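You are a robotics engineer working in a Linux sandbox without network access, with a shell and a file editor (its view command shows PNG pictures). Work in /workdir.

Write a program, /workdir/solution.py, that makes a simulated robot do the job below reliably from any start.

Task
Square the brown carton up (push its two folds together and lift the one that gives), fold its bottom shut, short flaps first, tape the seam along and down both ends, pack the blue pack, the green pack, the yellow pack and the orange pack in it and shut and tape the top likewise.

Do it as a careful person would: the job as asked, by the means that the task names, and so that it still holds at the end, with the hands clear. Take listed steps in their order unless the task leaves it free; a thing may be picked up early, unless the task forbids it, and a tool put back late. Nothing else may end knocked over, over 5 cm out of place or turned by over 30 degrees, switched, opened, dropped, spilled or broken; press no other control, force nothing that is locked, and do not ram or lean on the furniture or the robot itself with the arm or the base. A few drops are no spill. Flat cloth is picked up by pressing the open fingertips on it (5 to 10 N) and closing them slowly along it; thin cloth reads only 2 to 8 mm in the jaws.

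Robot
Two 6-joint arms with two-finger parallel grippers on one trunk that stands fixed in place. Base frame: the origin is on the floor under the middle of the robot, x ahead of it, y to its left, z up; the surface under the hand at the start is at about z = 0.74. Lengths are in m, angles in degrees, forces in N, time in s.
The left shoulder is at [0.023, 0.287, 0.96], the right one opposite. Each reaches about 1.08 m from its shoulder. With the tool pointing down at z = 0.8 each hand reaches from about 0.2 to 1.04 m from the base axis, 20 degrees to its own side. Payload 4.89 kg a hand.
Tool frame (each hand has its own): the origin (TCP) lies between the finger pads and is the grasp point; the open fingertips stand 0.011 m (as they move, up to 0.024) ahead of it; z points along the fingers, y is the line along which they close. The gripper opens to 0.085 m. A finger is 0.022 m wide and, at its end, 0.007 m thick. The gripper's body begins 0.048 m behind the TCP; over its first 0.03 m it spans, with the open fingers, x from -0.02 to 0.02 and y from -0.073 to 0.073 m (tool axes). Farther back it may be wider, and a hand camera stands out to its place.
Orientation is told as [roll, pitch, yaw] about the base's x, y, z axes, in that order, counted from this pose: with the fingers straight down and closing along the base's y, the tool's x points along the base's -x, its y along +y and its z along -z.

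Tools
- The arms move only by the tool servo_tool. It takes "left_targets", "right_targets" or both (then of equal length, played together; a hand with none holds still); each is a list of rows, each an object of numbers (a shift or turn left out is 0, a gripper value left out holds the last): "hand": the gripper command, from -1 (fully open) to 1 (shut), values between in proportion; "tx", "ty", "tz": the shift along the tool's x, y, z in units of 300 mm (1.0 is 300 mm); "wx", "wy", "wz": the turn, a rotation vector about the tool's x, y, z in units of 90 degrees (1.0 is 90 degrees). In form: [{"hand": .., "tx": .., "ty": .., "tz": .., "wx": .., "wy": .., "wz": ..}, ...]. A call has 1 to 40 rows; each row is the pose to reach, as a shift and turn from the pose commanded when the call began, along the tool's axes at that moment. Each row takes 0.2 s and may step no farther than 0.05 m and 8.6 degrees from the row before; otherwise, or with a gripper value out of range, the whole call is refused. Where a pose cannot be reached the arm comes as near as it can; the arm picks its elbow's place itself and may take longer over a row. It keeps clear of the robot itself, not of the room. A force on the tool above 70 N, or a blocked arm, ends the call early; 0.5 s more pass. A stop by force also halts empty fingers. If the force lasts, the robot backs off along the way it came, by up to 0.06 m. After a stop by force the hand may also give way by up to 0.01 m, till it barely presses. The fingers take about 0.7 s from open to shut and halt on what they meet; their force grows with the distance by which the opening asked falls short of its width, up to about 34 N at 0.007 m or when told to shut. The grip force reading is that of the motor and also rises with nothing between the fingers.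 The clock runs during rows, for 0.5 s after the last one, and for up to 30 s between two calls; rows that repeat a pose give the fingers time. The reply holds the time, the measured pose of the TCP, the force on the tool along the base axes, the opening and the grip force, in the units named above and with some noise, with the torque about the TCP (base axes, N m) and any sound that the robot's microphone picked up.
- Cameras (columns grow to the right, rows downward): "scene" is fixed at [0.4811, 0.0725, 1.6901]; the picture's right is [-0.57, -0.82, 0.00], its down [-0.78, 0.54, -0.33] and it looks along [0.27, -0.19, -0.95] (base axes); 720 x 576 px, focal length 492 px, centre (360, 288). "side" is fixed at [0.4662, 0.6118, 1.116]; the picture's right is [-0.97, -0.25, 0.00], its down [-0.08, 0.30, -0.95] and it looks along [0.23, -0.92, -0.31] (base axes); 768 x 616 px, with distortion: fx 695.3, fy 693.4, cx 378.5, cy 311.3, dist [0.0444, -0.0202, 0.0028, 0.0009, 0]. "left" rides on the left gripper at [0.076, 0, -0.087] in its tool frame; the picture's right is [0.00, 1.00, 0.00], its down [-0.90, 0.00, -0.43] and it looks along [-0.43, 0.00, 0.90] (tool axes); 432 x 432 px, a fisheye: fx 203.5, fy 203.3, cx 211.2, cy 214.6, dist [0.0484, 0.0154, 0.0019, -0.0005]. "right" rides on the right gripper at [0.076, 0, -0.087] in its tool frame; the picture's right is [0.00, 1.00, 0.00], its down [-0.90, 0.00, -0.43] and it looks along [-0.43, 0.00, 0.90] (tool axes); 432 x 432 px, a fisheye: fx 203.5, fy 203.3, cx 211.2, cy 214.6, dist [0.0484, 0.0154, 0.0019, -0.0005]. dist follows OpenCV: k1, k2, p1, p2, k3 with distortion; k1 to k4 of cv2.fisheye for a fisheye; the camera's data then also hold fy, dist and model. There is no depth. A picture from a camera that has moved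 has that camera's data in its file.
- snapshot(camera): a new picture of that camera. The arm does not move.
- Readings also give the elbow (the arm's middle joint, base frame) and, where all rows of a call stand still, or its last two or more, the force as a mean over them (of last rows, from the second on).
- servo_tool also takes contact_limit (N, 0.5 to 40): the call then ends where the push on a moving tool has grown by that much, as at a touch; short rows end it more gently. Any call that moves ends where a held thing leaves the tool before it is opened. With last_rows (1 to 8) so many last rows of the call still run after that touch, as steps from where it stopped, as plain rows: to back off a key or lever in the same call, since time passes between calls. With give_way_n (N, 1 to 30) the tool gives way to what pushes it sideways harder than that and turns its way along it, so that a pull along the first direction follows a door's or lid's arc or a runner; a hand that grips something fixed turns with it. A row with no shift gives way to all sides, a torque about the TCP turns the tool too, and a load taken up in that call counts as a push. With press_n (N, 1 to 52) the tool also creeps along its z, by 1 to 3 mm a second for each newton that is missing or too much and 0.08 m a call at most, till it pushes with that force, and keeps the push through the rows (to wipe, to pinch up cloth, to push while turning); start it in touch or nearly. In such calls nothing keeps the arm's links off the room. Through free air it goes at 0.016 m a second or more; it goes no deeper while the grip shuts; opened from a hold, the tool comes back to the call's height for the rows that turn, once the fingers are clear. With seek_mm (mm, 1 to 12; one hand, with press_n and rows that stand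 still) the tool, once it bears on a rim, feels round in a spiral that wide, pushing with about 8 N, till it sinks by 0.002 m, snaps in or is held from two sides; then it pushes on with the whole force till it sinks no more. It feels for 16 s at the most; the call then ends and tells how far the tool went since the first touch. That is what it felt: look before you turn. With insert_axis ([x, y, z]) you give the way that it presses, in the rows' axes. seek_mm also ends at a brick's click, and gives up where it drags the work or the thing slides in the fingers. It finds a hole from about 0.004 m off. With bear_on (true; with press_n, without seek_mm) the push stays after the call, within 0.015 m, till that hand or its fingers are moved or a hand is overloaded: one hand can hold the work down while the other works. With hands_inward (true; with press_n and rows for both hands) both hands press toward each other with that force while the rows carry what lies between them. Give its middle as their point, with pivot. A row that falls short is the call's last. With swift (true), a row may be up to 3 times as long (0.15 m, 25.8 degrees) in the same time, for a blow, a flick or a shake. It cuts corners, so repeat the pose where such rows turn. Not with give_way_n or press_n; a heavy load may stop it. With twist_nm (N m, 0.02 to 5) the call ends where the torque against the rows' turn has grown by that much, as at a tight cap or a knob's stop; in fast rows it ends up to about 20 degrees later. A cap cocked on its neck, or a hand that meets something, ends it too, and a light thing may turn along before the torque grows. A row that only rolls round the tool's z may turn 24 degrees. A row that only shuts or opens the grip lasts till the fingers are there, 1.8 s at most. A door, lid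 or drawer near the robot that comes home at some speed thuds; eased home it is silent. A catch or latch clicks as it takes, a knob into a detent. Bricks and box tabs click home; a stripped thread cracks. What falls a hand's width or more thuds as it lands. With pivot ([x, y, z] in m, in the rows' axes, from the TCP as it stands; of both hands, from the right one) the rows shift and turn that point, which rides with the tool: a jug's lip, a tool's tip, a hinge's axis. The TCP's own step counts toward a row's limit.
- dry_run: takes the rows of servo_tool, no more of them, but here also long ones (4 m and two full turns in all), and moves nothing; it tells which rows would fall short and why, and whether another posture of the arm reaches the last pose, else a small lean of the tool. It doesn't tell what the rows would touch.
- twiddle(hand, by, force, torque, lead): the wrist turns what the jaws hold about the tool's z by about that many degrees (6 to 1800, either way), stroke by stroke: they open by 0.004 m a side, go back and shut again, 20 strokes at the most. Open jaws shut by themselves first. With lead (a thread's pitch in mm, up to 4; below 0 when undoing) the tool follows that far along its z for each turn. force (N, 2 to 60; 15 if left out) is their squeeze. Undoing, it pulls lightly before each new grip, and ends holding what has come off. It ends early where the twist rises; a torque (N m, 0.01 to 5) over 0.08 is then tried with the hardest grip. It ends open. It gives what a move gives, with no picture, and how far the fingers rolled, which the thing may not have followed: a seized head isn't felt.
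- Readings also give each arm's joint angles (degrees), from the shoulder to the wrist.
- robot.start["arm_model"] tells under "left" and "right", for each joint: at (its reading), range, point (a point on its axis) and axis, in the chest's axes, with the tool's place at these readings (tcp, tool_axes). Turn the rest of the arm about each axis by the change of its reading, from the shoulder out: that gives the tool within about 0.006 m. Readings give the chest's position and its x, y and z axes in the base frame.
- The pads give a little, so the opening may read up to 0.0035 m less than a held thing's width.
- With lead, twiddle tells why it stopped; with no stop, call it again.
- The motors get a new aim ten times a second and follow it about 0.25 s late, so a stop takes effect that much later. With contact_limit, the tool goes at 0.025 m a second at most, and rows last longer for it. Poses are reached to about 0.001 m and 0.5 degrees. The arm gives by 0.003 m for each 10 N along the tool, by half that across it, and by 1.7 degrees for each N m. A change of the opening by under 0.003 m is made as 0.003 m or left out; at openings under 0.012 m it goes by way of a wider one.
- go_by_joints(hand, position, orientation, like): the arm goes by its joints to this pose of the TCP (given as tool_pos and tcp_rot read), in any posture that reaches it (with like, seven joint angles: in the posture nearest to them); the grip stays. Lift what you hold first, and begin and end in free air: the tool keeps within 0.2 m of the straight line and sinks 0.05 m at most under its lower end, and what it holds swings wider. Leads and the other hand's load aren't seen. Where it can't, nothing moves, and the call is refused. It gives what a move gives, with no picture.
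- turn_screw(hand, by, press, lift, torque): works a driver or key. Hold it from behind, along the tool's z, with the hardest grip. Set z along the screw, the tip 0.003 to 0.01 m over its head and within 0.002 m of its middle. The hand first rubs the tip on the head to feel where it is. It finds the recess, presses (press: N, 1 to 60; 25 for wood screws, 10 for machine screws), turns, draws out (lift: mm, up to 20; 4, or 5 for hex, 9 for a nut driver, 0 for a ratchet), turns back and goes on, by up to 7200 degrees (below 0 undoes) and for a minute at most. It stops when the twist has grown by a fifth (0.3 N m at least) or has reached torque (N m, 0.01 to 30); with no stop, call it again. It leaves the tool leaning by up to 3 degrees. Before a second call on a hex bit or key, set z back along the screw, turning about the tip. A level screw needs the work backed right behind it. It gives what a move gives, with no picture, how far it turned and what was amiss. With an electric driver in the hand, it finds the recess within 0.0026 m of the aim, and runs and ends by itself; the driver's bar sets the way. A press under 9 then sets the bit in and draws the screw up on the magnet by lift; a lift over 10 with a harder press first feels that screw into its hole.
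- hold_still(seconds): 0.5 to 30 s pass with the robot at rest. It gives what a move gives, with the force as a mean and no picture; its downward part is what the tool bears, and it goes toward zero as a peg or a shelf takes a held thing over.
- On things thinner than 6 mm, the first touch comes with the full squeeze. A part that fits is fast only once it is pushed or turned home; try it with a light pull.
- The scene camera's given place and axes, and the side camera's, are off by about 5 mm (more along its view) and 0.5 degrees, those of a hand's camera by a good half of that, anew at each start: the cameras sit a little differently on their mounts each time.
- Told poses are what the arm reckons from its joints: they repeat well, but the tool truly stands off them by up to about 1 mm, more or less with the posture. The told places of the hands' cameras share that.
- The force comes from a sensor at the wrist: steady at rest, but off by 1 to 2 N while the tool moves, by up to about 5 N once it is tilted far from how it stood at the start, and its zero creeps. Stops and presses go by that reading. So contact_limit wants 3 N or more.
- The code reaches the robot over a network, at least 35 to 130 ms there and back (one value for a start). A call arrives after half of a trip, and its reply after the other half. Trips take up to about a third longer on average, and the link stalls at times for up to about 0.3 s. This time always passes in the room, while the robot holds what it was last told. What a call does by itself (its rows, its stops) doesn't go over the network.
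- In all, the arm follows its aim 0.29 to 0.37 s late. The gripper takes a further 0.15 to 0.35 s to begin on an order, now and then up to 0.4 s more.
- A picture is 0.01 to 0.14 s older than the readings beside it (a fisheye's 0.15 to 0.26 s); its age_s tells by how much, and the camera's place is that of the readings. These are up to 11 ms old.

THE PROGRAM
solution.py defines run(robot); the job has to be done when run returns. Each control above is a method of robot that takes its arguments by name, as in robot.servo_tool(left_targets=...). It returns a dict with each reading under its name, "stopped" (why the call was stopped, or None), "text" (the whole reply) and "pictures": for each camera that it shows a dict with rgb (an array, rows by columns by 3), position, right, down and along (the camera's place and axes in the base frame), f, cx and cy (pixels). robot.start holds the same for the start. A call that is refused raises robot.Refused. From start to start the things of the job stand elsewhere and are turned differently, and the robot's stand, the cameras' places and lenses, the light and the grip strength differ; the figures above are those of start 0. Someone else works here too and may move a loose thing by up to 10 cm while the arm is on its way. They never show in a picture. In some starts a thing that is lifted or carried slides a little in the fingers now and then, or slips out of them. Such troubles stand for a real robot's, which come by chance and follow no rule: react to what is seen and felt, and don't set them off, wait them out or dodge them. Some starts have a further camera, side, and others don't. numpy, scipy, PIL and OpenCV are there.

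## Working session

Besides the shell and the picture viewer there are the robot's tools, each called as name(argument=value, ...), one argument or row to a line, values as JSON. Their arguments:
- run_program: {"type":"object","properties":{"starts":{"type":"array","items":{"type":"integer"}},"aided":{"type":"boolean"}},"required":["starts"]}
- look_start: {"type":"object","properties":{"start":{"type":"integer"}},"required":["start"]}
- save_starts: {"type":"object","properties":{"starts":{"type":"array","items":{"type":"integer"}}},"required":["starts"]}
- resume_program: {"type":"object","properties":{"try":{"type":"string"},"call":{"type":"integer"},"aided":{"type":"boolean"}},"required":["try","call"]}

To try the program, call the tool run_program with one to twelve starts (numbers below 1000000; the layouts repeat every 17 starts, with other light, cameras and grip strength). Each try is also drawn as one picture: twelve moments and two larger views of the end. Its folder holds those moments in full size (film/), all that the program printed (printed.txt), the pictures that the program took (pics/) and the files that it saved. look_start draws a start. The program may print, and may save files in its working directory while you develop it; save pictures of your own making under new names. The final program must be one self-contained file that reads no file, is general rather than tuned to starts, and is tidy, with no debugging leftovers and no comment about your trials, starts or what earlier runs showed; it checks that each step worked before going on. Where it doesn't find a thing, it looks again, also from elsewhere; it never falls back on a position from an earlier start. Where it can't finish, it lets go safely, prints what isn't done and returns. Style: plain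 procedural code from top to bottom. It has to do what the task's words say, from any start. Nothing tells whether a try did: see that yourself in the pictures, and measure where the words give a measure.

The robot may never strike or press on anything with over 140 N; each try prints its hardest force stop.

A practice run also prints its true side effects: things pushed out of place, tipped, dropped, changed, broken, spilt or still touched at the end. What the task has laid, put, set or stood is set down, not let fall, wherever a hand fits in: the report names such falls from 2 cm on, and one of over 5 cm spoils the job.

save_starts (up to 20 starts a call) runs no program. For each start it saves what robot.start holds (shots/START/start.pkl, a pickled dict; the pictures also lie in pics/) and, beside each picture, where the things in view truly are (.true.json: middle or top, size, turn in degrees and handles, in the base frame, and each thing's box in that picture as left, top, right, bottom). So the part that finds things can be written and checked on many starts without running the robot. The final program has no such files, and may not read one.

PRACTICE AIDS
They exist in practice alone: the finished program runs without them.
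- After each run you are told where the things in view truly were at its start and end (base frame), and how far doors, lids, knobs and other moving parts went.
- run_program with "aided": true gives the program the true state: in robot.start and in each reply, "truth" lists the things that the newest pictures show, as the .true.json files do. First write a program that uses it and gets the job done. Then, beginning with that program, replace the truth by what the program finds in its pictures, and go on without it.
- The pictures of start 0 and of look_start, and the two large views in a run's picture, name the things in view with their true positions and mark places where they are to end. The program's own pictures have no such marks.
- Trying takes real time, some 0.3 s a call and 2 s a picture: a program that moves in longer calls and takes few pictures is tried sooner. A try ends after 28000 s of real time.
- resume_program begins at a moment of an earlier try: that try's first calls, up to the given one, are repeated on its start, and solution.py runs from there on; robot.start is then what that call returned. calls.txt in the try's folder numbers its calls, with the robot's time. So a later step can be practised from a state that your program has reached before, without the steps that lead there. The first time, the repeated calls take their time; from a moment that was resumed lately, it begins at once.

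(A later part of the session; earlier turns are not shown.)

```bash
cd /workdir && cat src/4_carton.py
```

```text
# ---------------------------------------------------------------- room on the bench

def pack_balls(but=None):
    return [[*frame[:3, 3], np.hypot(*size[:2]) / 2] for name, (frame, size) in world["packs"].items() if name != but]


def gun_balls():
    parts = [(HUB, ROLL_RADIUS), (ROLLER, 0.02), (HANDLE_END, 0.015), (GUN_GRIP + [-0.03, 0, 0], 0.02)]
    return [[*place(world["gun"], point), radius] for point, radius in parts]


def lying_depth():
    """The x of a lying carton: at the bench's front, so that wrists below the bench's top have room."""
    return max(world["edge"] + 0.065, 0.6)


def opening_place(flat):
    """Where to slide the flat carton to have room for a hand at each fold; None if it lies well enough."""
    balls = pack_balls() + gun_balls()
    half = np.array([FLAT_LENGTH / 2, HALF_HEIGHT + FLAP, 0.1])
    x = lying_depth()

    def merit(goal):
        way = min(clearance(between(flat, goal, share), half, balls) for share in (0.2, 0.4, 0.6, 0.8, 1.0))
        folds = clearance(goal, np.array([FLAT_LENGTH / 2 + 0.035, 0.04, 0.1]), balls)
        return (min(way, 0.015) + min(folds, 0.03) - 0.4 * abs(goal[0, 3] - x) - 0.03 * abs(goal[1, 3] + 0.17)
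                - 0.0004 * abs(heading_of(goal) + 90))

    best = max((level_pose(x, y, heading) for y in np.arange(-0.5, 0.0, 0.01) for heading in (-100, -90, -80)),
               key=merit)
    return None if merit(flat) > merit(best) - 0.009 else best


def standing_place(state, heading):
    """Where the carton is set down: as near the robot's middle as the packs leave room for it and the hands."""
    x = lying_depth() if state in ("tube", "on its side") else max(world["edge"] + 0.115, 0.71)
    half = np.array([0.175, 0.125, 0.2] if state == "on its side" else [0.115, 0.085, 0.2])
    room = 0.045 if state == "upright" else 0.015
    wanted = -0.1 if world["packs"] else world["carton"][1, 3]

    def merit(goal):
        return (min(clearance(goal, half, pack_balls()), room) + min(clearance(goal, half, gun_balls()), 0.05)
                - 0.1 * abs(goal[1, 3] - wanted) - 2 * max(0, -0.31 - goal[1, 3]) * (state != "on its side"))

    return max((level_pose(x, y, heading, CENTRE_HEIGHT[state]) for y in np.arange(-0.45, 0.0, 0.005)), key=merit)


# ---------------------------------------------------------------- squaring the carton up

def slide_flat(flat, goal):
    """Slides and turns the flat carton on the bench, under a fingertip of each hand."""
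    spots = {"left": [-0.13, -0.015, FLAT_THICKNESS], "right": [0.09, -0.015, FLAT_THICKNESS]}
    leans = {"left": toward(-35) * 0.7, "right": toward(10) * 0.4}

    def fingers_on(frame, above):
        return {hand: touching(place(frame, spots[hand]) + UP * above, UP,
                               tool_axes(leans[hand] - UP, -leans[hand]), SHUT) for hand in HANDS}

    grip(left=SHUT, right=SHUT)
    come_down(0.92, **fingers_on(flat, 0.012))
    tare(*HANDS)
    move(step=0.004, **fingers_on(flat, 0.0))
    depths = {hand: bear(hand, 8) for hand in HANDS}
    # The fingertips creep on the board, so they go a little farther than the carton has to.
    way = [fingers_on(between(flat, goal, share), 0.0) for share in np.linspace(0, 1.1, 9)[1:]]
    move(step=0.01, **{hand: [shifted(step[hand], -UP * depths[hand]) for step in way] for hand in HANDS})
    rise(0.92, *HANDS)


def push_folds(flat):
    """Pushes the two folds together, lifts the right one, and bends it past square against its spring."""
    u, v = flat[:3, 0], flat[:3, 1]
    hinge, wall, opening = np.array([0.03, 0.003]), 0.149, 0.05

    def drift(angle):
        return u * 0.06 * np.clip((angle - 50) / 35, 0, 1)

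    def left(beyond, angle=0.0, height=0.001):
        axes = tool_axes(blend(blend(-UP, v, 20), u, np.clip((angle - 50) * 0.6, 0, 20)), -u)
        height += FINGER_WIDTH / 2 * abs(axes[2, 0]) + FINGER_THICKNESS * abs(axes[2, 1])
        return touching(place(flat, [-FLAT_LENGTH / 2 - beyond, 0, height]) + drift(angle), -u, axes, SHUT)

    def right(along, height, angle=0.0):
        axes = tool_axes(blend(-UP, u, np.interp(angle, [10, 86, 96, 120, 140], [0, 42, 55, 55, 45])), u)
        pad = [-FINGER_WIDTH / 2, 0, fingertips(opening) - 0.008]
        return tool_with(pad, place(flat, [along, 0, height]) + drift(angle), axes)

    def on_arc(angle, press):
        fold = hinge + wall * toward(angle)[:2]
        share = np.clip((angle - 70) / 15, 0, 1)
        outward = unit(unit(fold + [FLAT_LENGTH / 2, -hinge[1]]) * (1 - share) + np.array([0.2, 1]) * share)
        return right(*(fold - outward * press), angle)

    grip(left=SHUT, right=opening)
    come_down(0.92, left=left(0.012, height=0.03), right=right(FLAT_LENGTH / 2 + 0.012, 0.04))
    tare(*HANDS)
    move(step=0.008, left=left(0.012), right=right(FLAT_LENGTH / 2 + 0.012, 0.009))
    if max(push_on(hand, UP) for hand in HANDS) > 12:
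        raise Trouble("a finger has come down on the carton")
    move(step=0.003, left=left(-0.005), right=right(FLAT_LENGTH / 2 - 0.014, 0.009))
    world["folds lifted"] = True
    angles = (10, 20, 35, 50, 60, 70, 80, 86)
    move(step=0.01, left=[left(-0.003, angle) for angle in angles],
         right=[on_arc(angle, 0.011 if angle < 30 else 0.004 if angle < 60 else 0) for angle in angles])
    move(left=[shifted(link["aim"]["left"], UP * up - u * back) for up, back in ((0.05, 0.04), (0.22, 0.22))])
    # Bearing down on the fold keeps the carton from sliding, till it comes to its stop.
    move(step=0.008, right=[on_arc(*point) for point in ((90, 0.003), (96, 0.006), (104, 0.008), (115, 0.008),
                                                         (130, 0.005), (140, 0.003))])
    bent = push_on("right", UP) > 12
    move(step=0.01, right=[on_arc(angle, -0.003) for angle in (130, 115, 100, 90)])
    move(step=0.02, right=shifted(link["aim"]["right"], UP * 0.03))
    rise(1.02, "right")
    if not bent:
        raise Trouble("the carton has not bent past square")
    return shifted(flat, drift(90) - u * 0.07 + UP * CENTRE_HEIGHT["tube"])


def square_up():
    flat = see_carton("flat", reach=0.18)
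    for _ in range(3):
        goal = opening_place(flat)
        if goal is None:
            break
        slide_flat(flat, goal)
        world["carton"] = goal
        flat = see_carton("flat")
    world.update(carton=push_folds(flat), state="tube")


# ---------------------------------------------------------------- turning the carton over

def squeezing(box, pitch, beyond):
    """Both hands at the carton's end walls, pitched about the seam; at pitch 0 they point down."""
    poses = {}
    for hand, side in zip(HANDS, (-1, 1)):
        outward = side * box[:3, 0]
        axes = tool_axes(blend(blend(-UP, -box[:3, 1], pitch), -outward, 30), outward)
        wall = box[:3, 3] + outward * (HALF_LENGTH + BOARD / 2 + beyond)
        poses[hand] = tool_with([-FINGER_WIDTH / 2, 0, fingertips(0.06)], wall, axes)
    return poses


def carrying(box, goal, pitch, roll):
    """The paths of the two hands that carry the squeezed carton to the goal, rolling it away from the robot."""
    start = squeezing(box, pitch, -0.004)
    low, high = box[2, 3] - BENCH, goal[2, 3] - BENCH
    paths = {hand: [] for hand in HANDS}
    for share in np.linspace(0, 1, 13):
        frame = between(box, goal, share)
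        frame[2, 3] = BENCH + 0.012 + blend(low, high, roll * share)
        motion = frame @ pose([0, 0, 0], turn([1, 0, 0], -roll * share)) @ np.linalg.inv(box)
        for hand in HANDS:
            paths[hand].append(motion @ start[hand])
    return paths


def pitch_for(box, goal, roll):
    """A pitch of the hands with which both arms can carry the carton to the goal, or None."""
    for pitch in (-70, -62, -78, -85) if roll else (-35, -25, -45, -15, -55):
        first, last = squeezing(box, pitch, 0.025), squeezing(goal, pitch + roll, 0.025)
        paths = carrying(box, goal, pitch, roll)
        if all(reaches(hand, first[hand], *paths[hand][::3], last[hand]) for hand in HANDS):
            return pitch
    return None


def carry(box, goal, roll):
    """Squeezes the end walls, which also squares the carton, and moves it to the goal."""
    pitch = pitch_for(box, goal, roll)
    if pitch is None:
        raise Trouble("the carton is out of reach")
    grip(left=0.06, right=0.06)
    travel(**{hand: raised(hand, target, box[2, 3] + 0.19) for hand, target in squeezing(box, pitch, 0.045).items()})
    if move(step=0.005, touch=12, **squeezing(box, pitch, 0.022)):
        raise Trouble("a hand has come down on the carton")
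    tare(*HANDS)
    move(step=0.005, **squeezing(box, pitch, -0.004))
    if push_on("right", box[:3, 0]) - push_on("left", box[:3, 0]) < 8:
        raise Trouble("the carton is not between the hands")
    move(step=0.02, **carrying(box, goal, pitch, roll))
    move(step=0.005, **{hand: [squeezing(goal, pitch + roll, beyond)[hand] for beyond in (-0.004, 0.022)]
                        for hand in HANDS})
    move(**{hand: raised(hand, target, goal[2, 3] + 0.19)
            for hand, target in squeezing(goal, pitch + roll, 0.04).items()})
    world["carton"] = goal


def roll_over(before, after):
    """Rolls the carton a quarter turn about its seam."""
    box = see_carton(before, after)
    headings = (-90, -80, -70) if after == "on its side" else (WORK_HEADING, -60, -75, -90)
    for _ in range(3):
        if world["state"] == after:
            return
        goals = [standing_place(after, heading) for heading in headings if abs(heading_of(box) + 90) < 18]
        goal = next((goal for goal in goals if pitch_for(box, goal, 90) is not None), None)
        if goal is None:
            carry(box, standing_place(before, -85), 0)
            box = see_carton(before)
        else:
            carry(box, goal, 90)
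            box = see_carton(after, before)
    if world["state"] != after:
        raise Trouble("the carton has not rolled over")


def set_for_work(state):
    """Brings the carton to the place and heading at which it is folded and taped."""
    for _ in range(3):
        box, goal = see_carton(state), standing_place(state, WORK_HEADING)
        distance, angle = gap_between(box, goal)
        if distance < 0.025 and angle < 7:
            return box
        carry(box, goal, 0)
    raise Trouble("the carton does not stay in its place")


# ---------------------------------------------------------------- folding

def on_flap(hinge, inward, angle, out, axes, opening, finger=0):
    """The tool pose that has a fingertip on the outer face of a flap, this far out from its hinge."""
    normal = blend(-inward, UP, angle)
    return touching(hinge + out * blend(UP, inward, angle) + normal * BOARD / 2, normal, axes, opening, finger)


def fold_short_flaps(box):
    """Folds both short flaps at once; the open right hand is left holding the two down."""
    along, across = box[:3, 0], box[:3, 1]
    upright = tool_axes(-UP, -across)

    def far(angle):
        hinge = place(box, [HALF_LENGTH, -0.03, SHORT_HINGE])
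        return on_flap(hinge, -along, angle, 0.06, upright, OPEN, np.sign(upright[:, 1] @ along))

    def near(angle):
        hinge, out = place(box, [-HALF_LENGTH, -0.03, SHORT_HINGE]), np.interp(angle, [10, 80], [0.058, 0.028])
        return on_flap(hinge, along, angle, out, tool_axes(along * 0.8 - UP, -along), SHUT)

    grip(left=SHUT, right=OPEN)
    come_down(box[2, 3] + 0.19, left=near(-20), right=far(-20))
    tare(*HANDS)
    move(step=0.008, left=[near(angle) for angle in (0, 15, 30, 50, 70, 90, 97)],
         right=[far(angle) for angle in (0, 15, 30, 42, 52, 62, 75, 85, 96)])
    if not 1.5 < push_on("right", UP) < 30:
        raise Trouble("the short flaps are not down")
    move(left=[shifted(near(97), UP * up - along * back) for up, back in ((0.03, 0.03), (0.12, 0.05))])


def fold_long_flap(hand, box, side, leans):
    """Folds one long flap with the shut fingers, pushing through the carton's middle, and bears on it."""
    along, inward = box[:3, 0], -side * box[:3, 1]
    hinge = place(box, [0, side * HALF_WIDTH, HALF_HEIGHT])

    def sweep(lean):
        axes = tool_axes(along * lean + inward * 0.42 - UP, -along if hand == "left" else -inward)
        path = [on_flap(hinge, inward, angle, np.interp(angle, [0, 90], [0.064, 0.053]), axes, SHUT)
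                for angle in (-20, 0, 15, 30, 45, 60, 75, 90)]
        return [shifted(path[0], UP * 0.035)] + path

    path = sweep(least_lean(hand, sweep, leans))
    grip(**{hand: SHUT})
    if gap_between(link["aim"][hand], path[0])[0] > 0.3:
        travel(**{hand: raised(hand, path[0], box[2, 3] + 0.19)})
    move(**{hand: path[:2]})
    tare(hand)
    if move(step=0.008, touch=25, **{hand: path[2:]}):
        raise Trouble("a long flap jams")
    bear(hand, 13)


def fold_flaps(box):
    """Folds the short flaps, then the long ones; the left hand is left holding both long ones down."""
    along, across = box[:3, 0], box[:3, 1]
    holding = not world["short flaps in"]
    if holding:
        fold_short_flaps(box)
    fold_long_flap("left", box, 1, (0.6, 0.8, 1.0, 1.2, 1.4))
    world["short flaps in"] = True
    if holding:
        box = shifted(box, -across * 0.006)
        move(step=0.02, right=[shifted(link["aim"]["right"], by) for by in (UP * 0.02, UP * 0.1 - across * 0.02)])
    fold_long_flap("right", box, -1, (-0.15,))

    opening, axes = 0.05, tool_axes(along * 0.7 - UP, -along)

    def astride(angle):
        out = np.interp(angle, [30, 90], [0.06, HALF_WIDTH - (opening + FINGER_THICKNESS) / 2])
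        hinge = place(box, [-0.085, HALF_WIDTH, HALF_HEIGHT])
        return on_flap(hinge, -across, angle, out, axes, opening, np.sign(axes[:, 1] @ across))

    move(step=0.015, left=[shifted(link["aim"]["left"], UP * up + across * out)
                           for up, out in ((0.02, 0.005), (0.045, 0.03))])
    grip(left=opening)
    move(left=astride(20))
    tare("left")
    move(step=0.008, left=[astride(angle) for angle in (45, 60, 75, 90)])
    bear("left", 10)
    rise(box[2, 3] + 0.19, "right")
    bear("left", 18)
    tips = place(tool_pose("left"), [0, 0, fingertips(opening)])
    if abs(tips[2] - box[2, 3] - HALF_HEIGHT - 0.008) > 0.012:
        raise Trouble("the long flaps are not flat")
    world["carton"] = box
```

```bash
cd /workdir && cat src/5_tape.py src/6_packs.py src/7_run.py
```

```text
# ---------------------------------------------------------------- taping

def holds_gun():
    return abs(reading("right", "finger_gap") - HANDLE_SIZE[1]) < 0.007


def take_gun():
    """Picks the gun up by its handle, and notes where it belongs."""
    grip(right=0.065)
    for _ in range(4):
        grasp = see_gun() @ gun_hold()
        come_down(1.0, right=shifted(grasp, UP * 0.06))
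        if not move(step=0.005, touch=8, right=grasp):
            grip(right=SHUT)
            handle = see_handle() if holds_gun() else None
            if handle is not None and abs(handle[:3]).max() < 10:
                if world["gun home"] is None:
                    world["gun home"] = world["gun"] @ pose([handle[0] / 1000, 0, 0], np.eye(3))
                world.update({"held": "gun", "handle as taken": handle})
                move(step=0.01, right=shifted(grasp, UP * 0.03))
                rise(0.97, "right")
                if holds_gun() and see_gun_hold()[1]:
                    return
                if holds_gun():
                    put_gun_back()
            grip(right=0.065)
        rise(1.0, "right")
    raise Trouble("the tape gun cannot be picked up")


def put_gun_back():
    home = world["gun home"]
    travel(right=raised("right", home @ gun_hold(), 1.0))
    rest = home @ see_gun_hold()[0]
    move(step=0.025, right=shifted(rest, UP * 0.025))
    if not holds_gun():
        raise Trouble("the tape gun has slipped out of the fingers")
    move(step=0.004, touch=3, right=shifted(rest, -UP * 0.008))
    grip(right=0.06)
    world.update({"gun": home, "gun home": None, "held": None})
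    rise(1.0, "right")


def gun_at(box, along, height, lean):
    """The gun with its roller at this place over the seam, its handle leaning the way it travels."""
    x, z = blend(-UP, box[:3, 0], lean), -box[:3, 1]
    return tool_with(ROLLER, place(box, [along, 0, height]), np.column_stack([x, np.cross(z, x), z]))


def roll(box, *stations, step=0.005):
    """Moves the roller through stations (along, height, lean), allowing for how the gun now sits in the fingers."""
    hold, _ = see_gun_hold()
    link["heard"] = ""
    move(step=step, swing=3, right=[gun_at(box, *station) @ hold for station in stations])
    if not holds_gun():
        raise Trouble("the tape gun has slipped out of the fingers")


def stroke(box, *stations):
    """Rolls on, and listens that tape comes off the roll in one piece."""
    roll(box, *stations)
    if "rip" not in link["heard"] or "snap" in link["heard"]:
        raise Trouble("the tape does not follow the roller")


def hold_beside(box):
    """Takes the left hand off the seam, to hold the carton down beside it."""
    along, across = box[:3, 0], box[:3, 1]

    def beside(lean):
        axes = tool_axes(along * lean - across * 0.6 - UP, -along)
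        return [touching(place(box, [-0.05, 0.058, HALF_HEIGHT + above]), UP, axes, SHUT)
                for above in (0.04, 0.014, 0.002)]

    path = beside(least_lean("left", beside, (0.5, 0.7, 0.9, 1.1)))
    move(step=0.008, left=shifted(link["aim"]["left"], UP * 0.04 - along * 0.02))
    grip(left=SHUT)
    move(left=path[:2])
    tare("left")
    move(step=0.004, left=path[2])
    bear("left", 14)


def lay_strip(box):
    """Rolls the tape up the far end wall, along the seam and down the near end wall, and cuts it."""
    along = box[:3, 0]
    travel(right=gun_at(box, 0.16, 0.1, 0) @ gun_hold())
    roll(box, (0.14, 0.006, 0), step=0.02)
    roll(box, (0.135, 0.006, 0))
    tare("right")
    roll(box, (0.114, 0.006, 0))
    box = shifted(box, -along * (bear("right", 6, along, give=0.0015) - 0.006))

    height = 0.057
    stroke(box, (0.108, 0.024, 0), (0.110, 0.04, 10), (0.112, 0.052, 20), (0.112, 0.058, 20), (0.108, 0.0605, 20),
           (0.102, 0.060, 20), (0.09, 0.058, 20), (0.078, height, 20))
    for station, lean in ((0.047, 22), (0.016, 25), (-0.015, 30), (-0.046, 37), (-0.077, 44), (-0.108, 50)):
        if station == -0.015:
            hold_beside(box)
        height -= bear("right", 7, give=0.0007, deepest=0.006)
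        stroke(box, (station, height, lean))

    # Pressed onto the edge, the leaning gun would jam; so it goes round the edge clear of it.
    roll(box, (-0.116, 0.063, 55), (-0.128, 0.06, 58), (-0.129, 0.045, 58))
    tare("right")
    roll(box, (-0.121, 0.044, 58))
    wall = -0.121 + bear("right", 6, -along, give=0.0007)
    stroke(box, (wall, 0.012, 58))
    for lean in (50, 45, 41, 37, 33):
        roll(box, (wall, 0.012, lean))
        if "snap" in link["heard"]:
            break
    roll(box, (-0.13, 0.014, lean), (-0.15, 0.016, lean))
    move(step=0.02, right=shifted(link["aim"]["right"], UP * 0.1))


def shut_and_tape(before, after):
    fold_flaps(see_carton(after) if world["short flaps in"] else set_for_work(before))
    box = see_carton(after)
    take_gun()
    lay_strip(box)
    rise(box[2, 3] + 0.16, "left")
    park("left")
    put_gun_back()
    check_tape(see_carton(after))
    world["short flaps in"] = False


# ---------------------------------------------------------------- packing

def pack_hold(size, side, lean):
    """The pose of the tool in a pack's frame: across its width, the camera to one end and the wrist leaning there."""
    camera_side = side * toward(0)
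    return pose([0, 0, 0.028 - size[2] / 2], tool_axes(blend(-UP, -camera_side, lean), camera_side))


def hand_clearance(name, grasp):
    """The smallest gap between a hand at this pose and the carton, the other packs and the bench."""
    balls = np.column_stack([place(grasp, HAND_BALLS[:, :3]), HAND_BALLS[:, 3]])
    blocks = [(frame, np.array(size) / 2) for other, (frame, size) in world["packs"].items() if other != name]
    blocks += [(world["carton"], OPEN_CARTON), (level_pose(0, 0, 0), np.array([9, 9, 0]))]
    return min(clearance(block, half, balls) for block, half in blocks)


def place_in_carton(size, side):
    """The frame of a pack on the lower of two piles, turned so that the hand's camera is toward the middle."""
    end = min((-1, 1), key=lambda end: round(pile_at(place(world["carton"], [end * 0.048, 0, 0])), 3))
    point = place(world["carton"], [end * 0.048, 0, 0])
    return level_pose(*point[:2], heading_of(world["carton"]) + 90 + 90 * end * side, pile_at(point) + size[2] / 2)


def workable(hand, name, grasp):
    """Whether the hand can get to this pose on the bench, and away from it, past the carton."""
    hover = shifted(grasp, UP * 0.09)
    if hand_clearance(name, grasp) < 0.004 or not reaches(hand, grasp, hover):
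        return False
    way = np.linspace(hover[:3, 3], raised(hand, hover, 0.99)[:3, 3], 5)
    return clearance(world["carton"], OPEN_CARTON, np.column_stack([way, np.full(5, 0.05)])) > 0


def direct_way(name, frame, size):
    """The hand and the side of a hold with which the pack goes straight into the carton, if any does."""
    ways = []
    for hand, side in [(hand, side) for hand in HANDS for side in (1, -1)]:
        hold = pack_hold(size, side, 12)
        inside = place_in_carton(size, side) @ hold
        if workable(hand, name, frame @ hold) and reaches(hand, inside, shifted(inside, UP * 0.2)):
            ways.append((min(hand_clearance(name, frame @ hold), 0.02), posture(hand, frame @ hold)[2], hand, side))
    return (*max(ways)[2:], 12, None) if ways else None


def relay_way(name, frame, size):
    """A hand, a hold and a free place on the bench from which the pack can go on into the carton."""
    spots = [level_pose(world["edge"] + ahead, y, 0, size[2] / 2)
             for ahead in (0.06, 0.11, 0.16, 0.21) for y in np.arange(-0.45, 0.15, 0.04)]
    spots = [spot for spot in spots
             if clearance(spot, np.zeros(3), pack_balls(but=name) + gun_balls()) > 0.075
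             and clearance(world["carton"], OPEN_CARTON, [*spot[:3, 3], 0]) > 0.08]
    spots.sort(key=lambda spot: gap_between(spot, frame)[0] + 2 * np.linalg.norm(spot[:3, 3] - shoulder("right")))
    for hand, side, lean in [(hand, side, lean) for lean in (12, -10, 25, -25) for hand in HANDS for side in (1, -1)]:
        hold = pack_hold(size, side, lean)
        if not workable(hand, name, frame @ hold):
            continue
        for goal in [spot @ pose([0, 0, 0], turn(UP, heading_of(frame) + swing))
                     for spot in spots for swing in (0, 30, -30, 60, -60, 90, -90)]:
            if workable(hand, name, goal @ hold) and direct_way(name, goal, size):
                return hand, side, lean, goal
    return None


def draw_nearer(name, frame, size):
    """Slides a pack that neither hand can take toward the robot and away from the carton, under a fingertip."""
    hand = "left" if frame[1, 3] > world["carton"][1, 3] else "right"
    outward = unit((frame[:3, 3] - shoulder(hand)) * [1, 1, 0])

    def merit(slide):
        balls = [[*(frame[:3, 3] + slide * share), 0.045] for share in (0.3, 0.6, 1.0)]
        return (min(clearance(world["carton"], OPEN_CARTON, balls), 0.05) - 0.3 * slide @ outward
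                + min(clearance(shifted(frame, slide), np.array(size) / 2, pack_balls(but=name)), 0.02)
                - max(0, world["edge"] + 0.05 - frame[0, 3] - slide[0]))

    slide = max((toward(heading) * 0.1 for heading in range(90, 271, 15)), key=merit)

    def on_top(lean):
        axes = tool_axes(outward * lean - UP, -outward)
        return [touching(place(frame, [0, 0, size[2] / 2 + above]), UP, axes, SHUT) for above in (0.015, 0.0)]

    above, on = on_top(least_lean(hand, on_top, (0.3, 0.5, 0.7, 0.9)))
    grip(**{hand: SHUT})
    come_down(0.99, **{hand: above})
    tare(hand)
    move(step=0.004, **{hand: on})
    bear(hand, 5)
    move(step=0.01, **{hand: shifted(link["aim"][hand], slide)})
    rise(0.99, hand)
    park(hand)
    world["packs"][name] = shifted(frame, slide), size


def holds_pack(hand, size):
    return abs(reading(hand, "finger_gap") - size[1]) < 0.008


def take_pack(name):
    """Picks a pack up. Returns the hand, its hold and, if it cannot go straight in, a place to relay it to."""
    frame, size = world["packs"][name]
    for _ in range(5):
        way = direct_way(name, frame, size) or relay_way(name, frame, size)
        if way is None:
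            draw_nearer(name, frame, size)
            frame, size = see_pack(name)
            continue
        hand, side, lean, relay = way
        hold = pack_hold(size, side, lean)
        grip(**{hand: size[1] + 0.02})
        come_down(1.0, **{hand: shifted(frame @ hold, UP * 0.09)})
        seen = note_packs(snapshot(hand), name)
        if seen is not None and world["packs"][name][1] == size:
            seen = min((seen, seen @ pose([0, 0, 0], turn(UP, 180))), key=lambda one: gap_between(frame, one)[1])
            shift, angle = gap_between(frame, seen)
            if shift < 0.02 and angle < 12:
                frame = seen
                break
        rise(1.0, hand)
        park(hand)
        frame, size = see_pack(name)
    else:
        raise Trouble(f"the {name} pack cannot be reached")
    move(step=0.02, **{hand: shifted(frame @ hold, UP * 0.04)})
    if move(step=0.005, touch=6, **{hand: frame @ hold}):
        raise Trouble(f"the fingers have come down on the {name} pack")
    grip(**{hand: SHUT})
    if not holds_pack(hand, size):
        raise Trouble(f"the {name} pack is not between the fingers")
    world["packs"][name], world["held"] = (frame, size), (name, hand, hold)
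    move(step=0.015, **{hand: shifted(frame @ hold, UP * 0.08)})
    rise(0.99, hand)
    return hand, side, hold, relay


def set_down(name, hand, goal, hold, clear):
    """Lowers the held pack, upright over the last stretch (clear), onto what lies under the goal, and lets go."""
    size = world["packs"][name][1]
    travel(**{hand: raised(hand, goal @ hold, 0.99)})
    if holds_pack(hand, size):
        move(step=0.02, **{hand: [shifted(goal @ hold, UP * above) for above in (clear, 0.03)]})
    if not holds_pack(hand, size):
        raise Trouble(f"the {name} pack has slipped out of the fingers")
    move(step=0.004, touch=3, **{hand: shifted(goal @ hold, -UP * 0.015)})
    grip(**{hand: size[1] + 0.012})
    world["packs"][name], world["held"] = (goal, size), None
    move(step=0.02, **{hand: shifted(goal @ hold, UP * clear)})
    rise(0.99, hand)


def pack_one(name):
    park(*HANDS)
    for _ in range(4):
        if in_carton(see_pack(name)[0][:3, 3]):
            world["packed"][name] = world["packs"].pop(name)
            return
        hand, side, hold, relay = take_pack(name)
        size = world["packs"][name][1]
        goal = place_in_carton(size, side) if relay is None else relay
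        set_down(name, hand, goal, hold, 0.19 if relay is None else 0.09)
        park(hand)
    raise Trouble(f"the {name} pack is not in the carton")


# ---------------------------------------------------------------- the job

def withdraw(hand):
    """Backs a hand away from whatever it touches, and up."""
    here = link["aim"][hand] = tool_pose(hand)
    if here[2, 3] < 1.05:
        move(step=0.015, **{hand: shifted(here, UP * 0.01 - here[:3, 2] * 0.025)})
        move(step=0.02, **{hand: raised(hand, link["aim"][hand], 1.05)})


def let_go():
    """Puts back what a hand still holds, and parks both hands."""
    held, world["held"] = world["held"], None
    withdraw("left")
    if held == "gun" and holds_gun():
        park("left")
        link["aim"]["right"] = tool_pose("right")
        move(step=0.01, right=shifted(link["aim"]["right"], UP * 0.12))
        put_gun_back()
    withdraw("right")
    if held not in (None, "gun"):
        name, hand, hold = held
        if holds_pack(hand, world["packs"][name][1]):
            set_down(name, hand, world["packs"][name][0], hold, 0.09)
    park(*HANDS)


def attempt(title, step, *arguments):
    """Does a step, again if it has not worked; tells whether it is done."""
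    for _ in range(5):
        try:
            step(*arguments)
            return True
        except Trouble as trouble:
            print(f"Trying to {title}: {trouble}.")
        try:
            let_go()
        except Trouble as trouble:
            print(f"Drawing the hands back: {trouble}.")
    return False


def run(robot):
    link.update(robot=robot, reply=robot.start)
    steps = [("draw the hands back", let_go),
             ("find the things on the bench", survey),
             ("square the carton up", square_up),
             ("stand it bottom up", roll_over, "tube", "standing"),
             ("shut and tape its bottom", shut_and_tape, "standing", "bottom up"),
             ("lay it on its side", roll_over, "bottom up", "on its side"),
             ("stand it upright", roll_over, "on its side", "upright"),
             ("set it ready for packing", set_for_work, "upright"),
             *[(f"pack the {name} pack", pack_one, name) for name in PACKS],
             ("shut and tape its top", shut_and_tape, "upright", "closed"),
             ("take the hands clear", let_go)]
    for number, step in enumerate(steps):
        if not attempt(*step):
            print("Not done:", "; ".join(title for title, *_ in steps[number:]) + ".")
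            return
    print("The carton is packed, shut and taped.")
```

```bash
cd /workdir; cat dev/bv.sh dev/bf.sh; ls dev runs; cat dev/res.py dev/res2.py dev/k1.py
```

```text
#!/bin/bash
# real vision + logging (works aided or not); extra files may override run
cd /workdir; cat src/[1-7]_*.py dev/aid.py dev/aid3.py "$@" > solution.py; python3 -m py_compile solution.py
#!/bin/bash
# final build
cd /workdir; cat src/[1-7]_*.py > solution.py; python3 -m py_compile solution.py
dev:
L.py
aid.py
aid2.py
aid3.py
all.sh
b.sh
ba.sh
bf.sh
bv.sh
cam.py
card.png
col.py
data.py
e1.py
e10.py
e11.py
e12.py
e13.py
e14.py
e15.py
e16.py
e17.py
e2.py
e3.py
e4.py
e5.py
e6.py
e7.py
e8.py
e9.py
fake.py
fake2.py
g.py
gun.png
k1.py
kin.py
lay.py
lib.py
m0.png
m1.png
m2.png
mont.py
moves.txt
mv.py
p.py
pic.py
res.py
res2.py
show.py
t.py
v.png
v1.py
v10.py
v2.py
v3.py
v4.py
v5.py
v6.py
v7.py
v8.py
v9.py
vis.py
w.py
x1.py

runs:
002_start0
003_start3
004_start3
005_start3
006_start3
007_start3
008_start3
009_start3
010_start3
011_start3
012_start3
013_start3
014_start3
015_start3
016_start3
017_start3
018_start3
019_start3
020_start3
021_start3
022_start3
023_start0
024_start0
025_start0
026_start10
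026_start6
027_start0
027_start3
028_start1
028_start2
028_start7
028_start9
029_start2
030_start1
031_start1
032_start1
033_start1
034_start2
035_start9
036_start9
037_start9
038_start9
039_start9
040_start9
041_start9
042_start1
042_start11
042_start12
042_start4
042_start5
042_start8
043_start10
043_start11
043_start13
043_start14
043_start15
043_start16
"""res.py RUN 'step title part' : appends a resume shim to solution.py, prints the call number"""
import sys,glob,pickle,base64
d=sorted(glob.glob('/workdir/runs/%s*'%sys.argv[1]))[0]; marks,am=pickle.load(open(d+'/marks.pkl','rb'))
t=[k for k in marks if sys.argv[2] in k][0]; n,w,bd=marks[t]
blob=base64.b64encode(pickle.dumps((w,am,bd))).decode()
open('/workdir/solution.py','a').write('''
import base64
_run, _att = run, attempt
def attempt(title, *a):
    if title == %r: DEV["go"] = True
    return _att(title, *a) if DEV.get("go") else True
def run(robot):
    w, am, link["board"] = pickle.loads(base64.b64decode(%r)); world.update(w); DEV["n"] = %d
    robot.start.update({"arm_model": am, "chest position": [0, 0, .96], "chest axes": np.eye(3)})
    link.update(robot=robot); servo(left_targets=[{"tx": 0.}], right_targets=[{"tx": 0.}]); robot.start.update({k: v for k, v in link["reply"].items() if k != "pictures"})
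    for h in HANDS: link["aim"][h] = tool_pose(h)
    _run(robot)
'''%(t,blob,n))
print(d.split('/')[-1],n)
"""res2.py RUN n : appends a shim that restores the world logged at snapshot n and calls experiment()"""
import sys,glob,pickle,base64
d=sorted(glob.glob('/workdir/runs/%s*'%sys.argv[1]))[0]; marks,am=pickle.load(open(d+'/marks.pkl','rb')); n=int(sys.argv[2])
w=[e for e in pickle.load(open(d+'/log.pkl','rb')) if e['n']<=n][-1]['world']; bd=list(marks.values())[-1][2]
blob=base64.b64encode(pickle.dumps((w,am,bd))).decode()
open('/workdir/solution.py','a').write('''
import base64
def run(robot):
    w, am, link["board"] = pickle.loads(base64.b64decode(%r)); world.update(w); DEV["n"] = %d
    robot.start.update({"arm_model": am, "chest position": [0, 0, .96], "chest axes": np.eye(3)})
    link.update(robot=robot); servo(left_targets=[{"tx": 0.}], right_targets=[{"tx": 0.}])
    for h in HANDS: link["aim"][h] = tool_pose(h)
    experiment()
'''%(blob,n))
import sys,pickle,glob,re; sys.path.insert(0,'/workdir/dev')
for f in ('1_base','4_carton'): exec(compile(open(f'/workdir/src/{f}.py').read(),f,'exec'))
np.set_printoptions(precision=3,suppress=True)
def capgap(h,T):
    e=world['edge']; world['edge']=11; q=posture(h,T); world['edge']=e
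    if q is None: return -99
    p=arm_chain(h,q)[2]; return round(1000*clearance(level_pose(e+1,0,0,-1),np.array([1,9,1]),[[*(p[3]+(p[3]-p[4])*k),0] for k in (.4,.2,0)]))
for d in sorted(glob.glob('/workdir/runs/042_*')+glob.glob('/workdir/runs/028_*')):
    s=int(d.split('start')[1])
    class R: start=pickle.load(open('/workdir/shots/%d/start.pkl'%s,'rb'))
    link['robot']=R; marks,_=pickle.load(open(d+'/marks.pkl','rb')); o=[]
    for t,after in (('stand it bottom up','standing'),('stand it upright','upright')):
        if t not in marks: continue
        world.update(marks[t][1]); box=world['carton']
        goals=[standing_place(after,h) for h in (WORK_HEADING,-60,-75,-90)]
        goal=next((g for g in goals if pitch_for(box,g,90) is not None),goals[-1]); p=pitch_for(box,goal,90)
        o.append('%s box-edge %.3f y %.2f h%.0f goal %.2f %.2f h%.0f pitch %s gap %s'%(after[:2],box[0,3]-world['edge'],box[1,3],heading_of(box),*goal[:2,3],heading_of(goal),p,[capgap('left',squeezing(box,pp,-.004)['left']) for pp in (p,-70,-62)]))
    print(s,' | '.join(o))
```

```bash
cd /workdir && cat dev/aid.py dev/aid3.py dev/mv.py; ls runs/043_start15 runs/043_start15/pics | head -80; cat runs/043_start15/printed.txt | cut -c1-200 | tail -30; cat runs/043_start10/printed.txt | cut -c1-200 | tail -20
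```

```text
# ---------------------------------------------------------------- DEV: truth in place of vision
import pickle, sys
np.set_printoptions(precision=4, suppress=True, linewidth=170)
DEV = {"n": 0, "log": [], "truth": {}, "fake": None, "seen": {}}
_servo = servo
LOG = open("moves.txt", "w"); _print = print
def print(*a, file=None, **k):
    _print(*a, file=LOG, flush=True)
    if file is None: _print(*a)
def where():
    f = sys._getframe(2); out = []
    while f:
        if f.f_code.co_name not in ("move", "servo", "run", "<module>", "<dictcomp>") and f.f_code.co_filename == where.__code__.co_filename: out.append("%s:%d" % (f.f_code.co_name, f.f_lineno))
        f = f.f_back
    return " ".join(out[:3])
def servo(**a):
    r = _servo(**a); DEV["n"] += 1
    if DEV["fake"] is None:
        odd = [l[:150] for l in r["text"].split("\n") if l.startswith("heard") or "out of reach" in l]
        if True:
            print(file=LOG, flush=True, *["%d t%.0f %s |" % (DEV["n"], r["time"], where())], *["%s %s F%s g%.4f" % (h[0], r[h + "_tool_pos"], r[h + "_wrist_force"], r[h + "_finger_gap"]) for h in HANDS], *[(r["stopped"] or "")[:90]], *odd)
    return r
def snapshot(camera):
    r = link["robot"].snapshot(camera=camera); p = r["pictures"][camera]; DEV["n"] += 1; t = r.get("truth") or []
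    if isinstance(t, dict): t = t.get("things", t)
    DEV["truth"] = {x["name"]: x for x in t}; DEV["seen"].update(DEV["truth"])
    if DEV["fake"] is None:
        DEV["log"].append(dict(n=DEV["n"], cam=camera, where=where(), truth=DEV["truth"], world=pickle.loads(pickle.dumps(world)), tool={h: tool_pose(h) for h in HANDS}, gap={h: float(reading(h, "finger_gap")) for h in HANDS}))
        pickle.dump(DEV["log"], open("log.pkl", "wb"))
    return p
def true_carton(T, state):
    if state == "flat":
        if "brown carton" in T: t = T["brown carton"]; return level_pose(*t["centre"][:2], t["yaw"]) @ pose([.075, 0, 0], np.eye(3))
        t = T["brown carton inside"]; return level_pose(*t["top"][:2], t["yaw"]) @ pose([.075, .042, 0], np.eye(3))
    A = []; B = []
    for e, s in (("bottom", -1), ("top", 1)):
        for n, p in (("front", [0, s * .048, -.0768]), ("back", [0, s * .048, .0768]), ("left", [-.1068, s * .0435, 0]), ("right", [.1068, s * .0435, 0])):
            t = T.get(f"brown carton {n} {e} flap")
            if t: A.append(p); B.append(t["pivot"])
    for n, p in (("", [0, 0, -.0768]), (" back wall", [0, 0, .0768]), (" left wall", [-.1068, 0, 0]), (" right wall", [.1068, 0, 0])):
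        t = T.get("brown carton" + n)
        if t: A.append(p); B.append(t["centre"])
    A = np.array(A); B = np.array(B); R = Rotation.align_vectors(B - B.mean(0), A - A.mean(0))[0].as_matrix()
    c = B.mean(0) - R @ A.mean(0)
    F = level_pose(c[0], c[1], heading_of(R), c[2] - BENCH)
    return F
def flap_text(T):
    return {n.replace("brown carton ", "").replace(" flap", "").replace(" bottom", "B").replace(" top", "T"): t["now"] for n, t in T.items() if "now" in t and abs(t["now"]) > .9 and n[-9:] not in ("back wall", "left wall")}
def true_thing(T, name, height):
    t = T[name]; return level_pose(*t["centre"][:2], t["yaw"], height)
def say(tag, F, *more):
    if DEV["fake"] is None: print("   >>", tag, F[:3, 3], "%.1f" % heading_of(F), *more)

# ---------------------------------------------------------------- DEV: real vision, logged against the truth
def snapshot(camera, raw=snapshot):
    return with_tints(raw(camera), camera)
def mm(F, G, mod=360): return "%.1f %.1f h%.1f" % (*((F - G)[:2, 3] * 1000), (heading_of(F) - heading_of(G) + mod / 2) % mod - mod / 2)
def note(*a): print("   >>", DEV["n"], *a, file=LOG)
def find_carton(picture, state, guess, reach, swing, raw=find_carton):
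    s, F = raw(picture, state, guess, reach, swing); e = ""
    try: e = mm(F, true_carton(DEV["truth"], state))
    except Exception: pass
    note("carton", state, "%.2f" % s, F[:2, 3], "%.1f" % heading_of(F), "| moved", mm(F, guess), "| err", e, "slots %.2f" % slots_shown(picture, F) if state == "flat" else "", flap_text(DEV["truth"]))
    return s, F
def find_gun(picture, raw=find_gun):
    F = raw(picture); note("gun", None if F is None else (F[:2, 3], round(heading_of(F))), mm(F, true_thing(DEV["truth"], "red tape gun", 0)) if F is not None and "red tape gun" in DEV["truth"] else "")
    return F
def find_pack(picture, name, raw=find_pack):
    s, F, size = raw(picture, name); t = DEV["truth"].get(name + " pack")
    note(name, "%.2f" % s, "" if F is None else F[:3, 3], "" if size in (None, PACKS[name]) else size, t and F is not None and mm(F, true_thing(DEV["truth"], name + " pack", 0), 180), t and (t["centre"], t["tilt"]))
    return s, F, size
def see_handle(raw=see_handle):
    q = raw(); t = DEV["truth"].get("red tape gun")
    r = None
    try:
        G = tool_pose("right") @ np.linalg.inv(gun_hold()); c = np.array(t["centre"]); h = np.array(t["handles"][0]); a = unit(G[:3, :3] @ DEV.get("hd", np.array([-.0935, -.016, 0]))); b = unit(h - c)
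        G = pose(c, Rotation.from_rotvec(np.cross(a, b)).as_matrix() @ G[:3, :3]); B = np.linalg.inv(world["carton"]); r = "roller %s" % (place(B, place(G, ROLLER)) * 1000).round(0)
    except Exception: pass
    note("handle", q.round(1), t and ((place(gun_hold(), place(np.linalg.inv(tool_pose("right")), t["centre"])) * 1000).round(1), t["tilt"]), r)
    return q
def tape_shown(picture, box, a, b, raw=tape_shown):
    v = raw(picture, box, a, b); note("tape", v); return v
_attempt = attempt
def attempt(title, *a):
    DEV.setdefault("marks", {})[title] = (DEV["n"], pickle.loads(pickle.dumps(world)), dict(link["board"])); pickle.dump((DEV["marks"], link["robot"].start.get("arm_model")), open("marks.pkl", "wb")); print("== %d %s" % (DEV["n"], title), file=LOG)
    return _attempt(title, *a)
import sys,re
# mv.py run from to [skip-regex]
import glob
d=sorted(glob.glob('/workdir/runs/%s*'%sys.argv[1]))[0]; a,b=int(sys.argv[2]),int(sys.argv[3]); skip=sys.argv[4] if len(sys.argv)>4 else r'grip:|rise:|travel:'
n=0; prev={}
for l in open(d+'/moves.txt'):
    m=re.match(r'(\d+) t(\d+) (.*?) \| l (\[.*?\]) F(\[.*?\]) g(\S+) r (\[.*?\]) F(\[.*?\]) g(\S+)(.*)',l)
    if m:
        n=int(m[1]); o=[]
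        for h,(p,F,g) in(('l',m.group(4,5,6)),('r',m.group(7,8,9))):
            p=eval(p);F=eval(F)
            if h not in prev or max(abs(x-y) for x,y in zip(p,prev[h][0]))>.0006 or max(abs(x-y) for x,y in zip(F,prev[h][1]))>1.2: o.append('%s %d,%d,%d F%.0f,%.0f,%.0f'%(h,*[round(x*1000) for x in p],*F))
            prev[h]=p,F
        if a<=n<=b and (not re.search(skip,m[3]) or m[10].strip()): print(n,(re.sub(r':\d+','',m[3]).split()+['-'])[0],*o,m[10].strip().replace('heard: ','').replace('stopped in ','')[:70])
    elif a<=n<=b: print(re.sub(r'(?<![0-9])0\.','.',l.rstrip()[:200]))
runs/043_start15:
calls.txt
film
film.png
log.pkl
marks.pkl
moves.txt
pics
printed.txt
solution.py

runs/043_start15/pics:
000_left.json
000_left.png
000_right.json
000_right.png
000_scene.json
000_scene.png
000_side.json
000_side.png
008_right.json
008_right.png
011_right.json
011_right.png
013_right.json
013_right.png
016_right.json
016_right.png
021_left.json
021_left.png
025_right.json
025_right.png
043_right.json
043_right.png
062_right.json
062_right.png
075_right.json
075_right.png
076_right.json
076_right.png
115_right.json
115_right.png
119_right.json
119_right.png
125_right.json
125_right.png
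128_right.json
128_right.png
130_right.json
130_right.png
133_right.json
133_right.png
135_right.json
135_right.png
139_right.json
139_right.png
144_right.json
144_right.png
146_right.json
146_right.png
159_right.json
159_right.png
163_right.json
163_right.png
166_right.json
166_right.png
168_right.json
168_right.png
170_right.json
170_right.png
172_right.json
172_right.png
175_right.json
175_right.png
178_right.json
178_right.png
180_right.json
180_right.png
182_right.json
182_right.png
Trying to shut and tape its bottom: the tape gun has slipped out of the fingers.
Trying to shut and tape its bottom: the tape gun is not to be seen.
Trying to shut and tape its bottom: the tape gun is not to be seen.
Trying to shut and tape its bottom: the tape gun is not to be seen.
Trying to shut and tape its bottom: the tape gun is not to be seen.
Not done: shut and tape its bottom; lay it on its side; stand it upright; set it ready for packing; pack the blue pack; pack the green pack; pack the yellow pack; pack the orange pack; shut and tape i
Trying to lay it on its side: a pose is out of reach.
The carton is packed, shut and taped.
```

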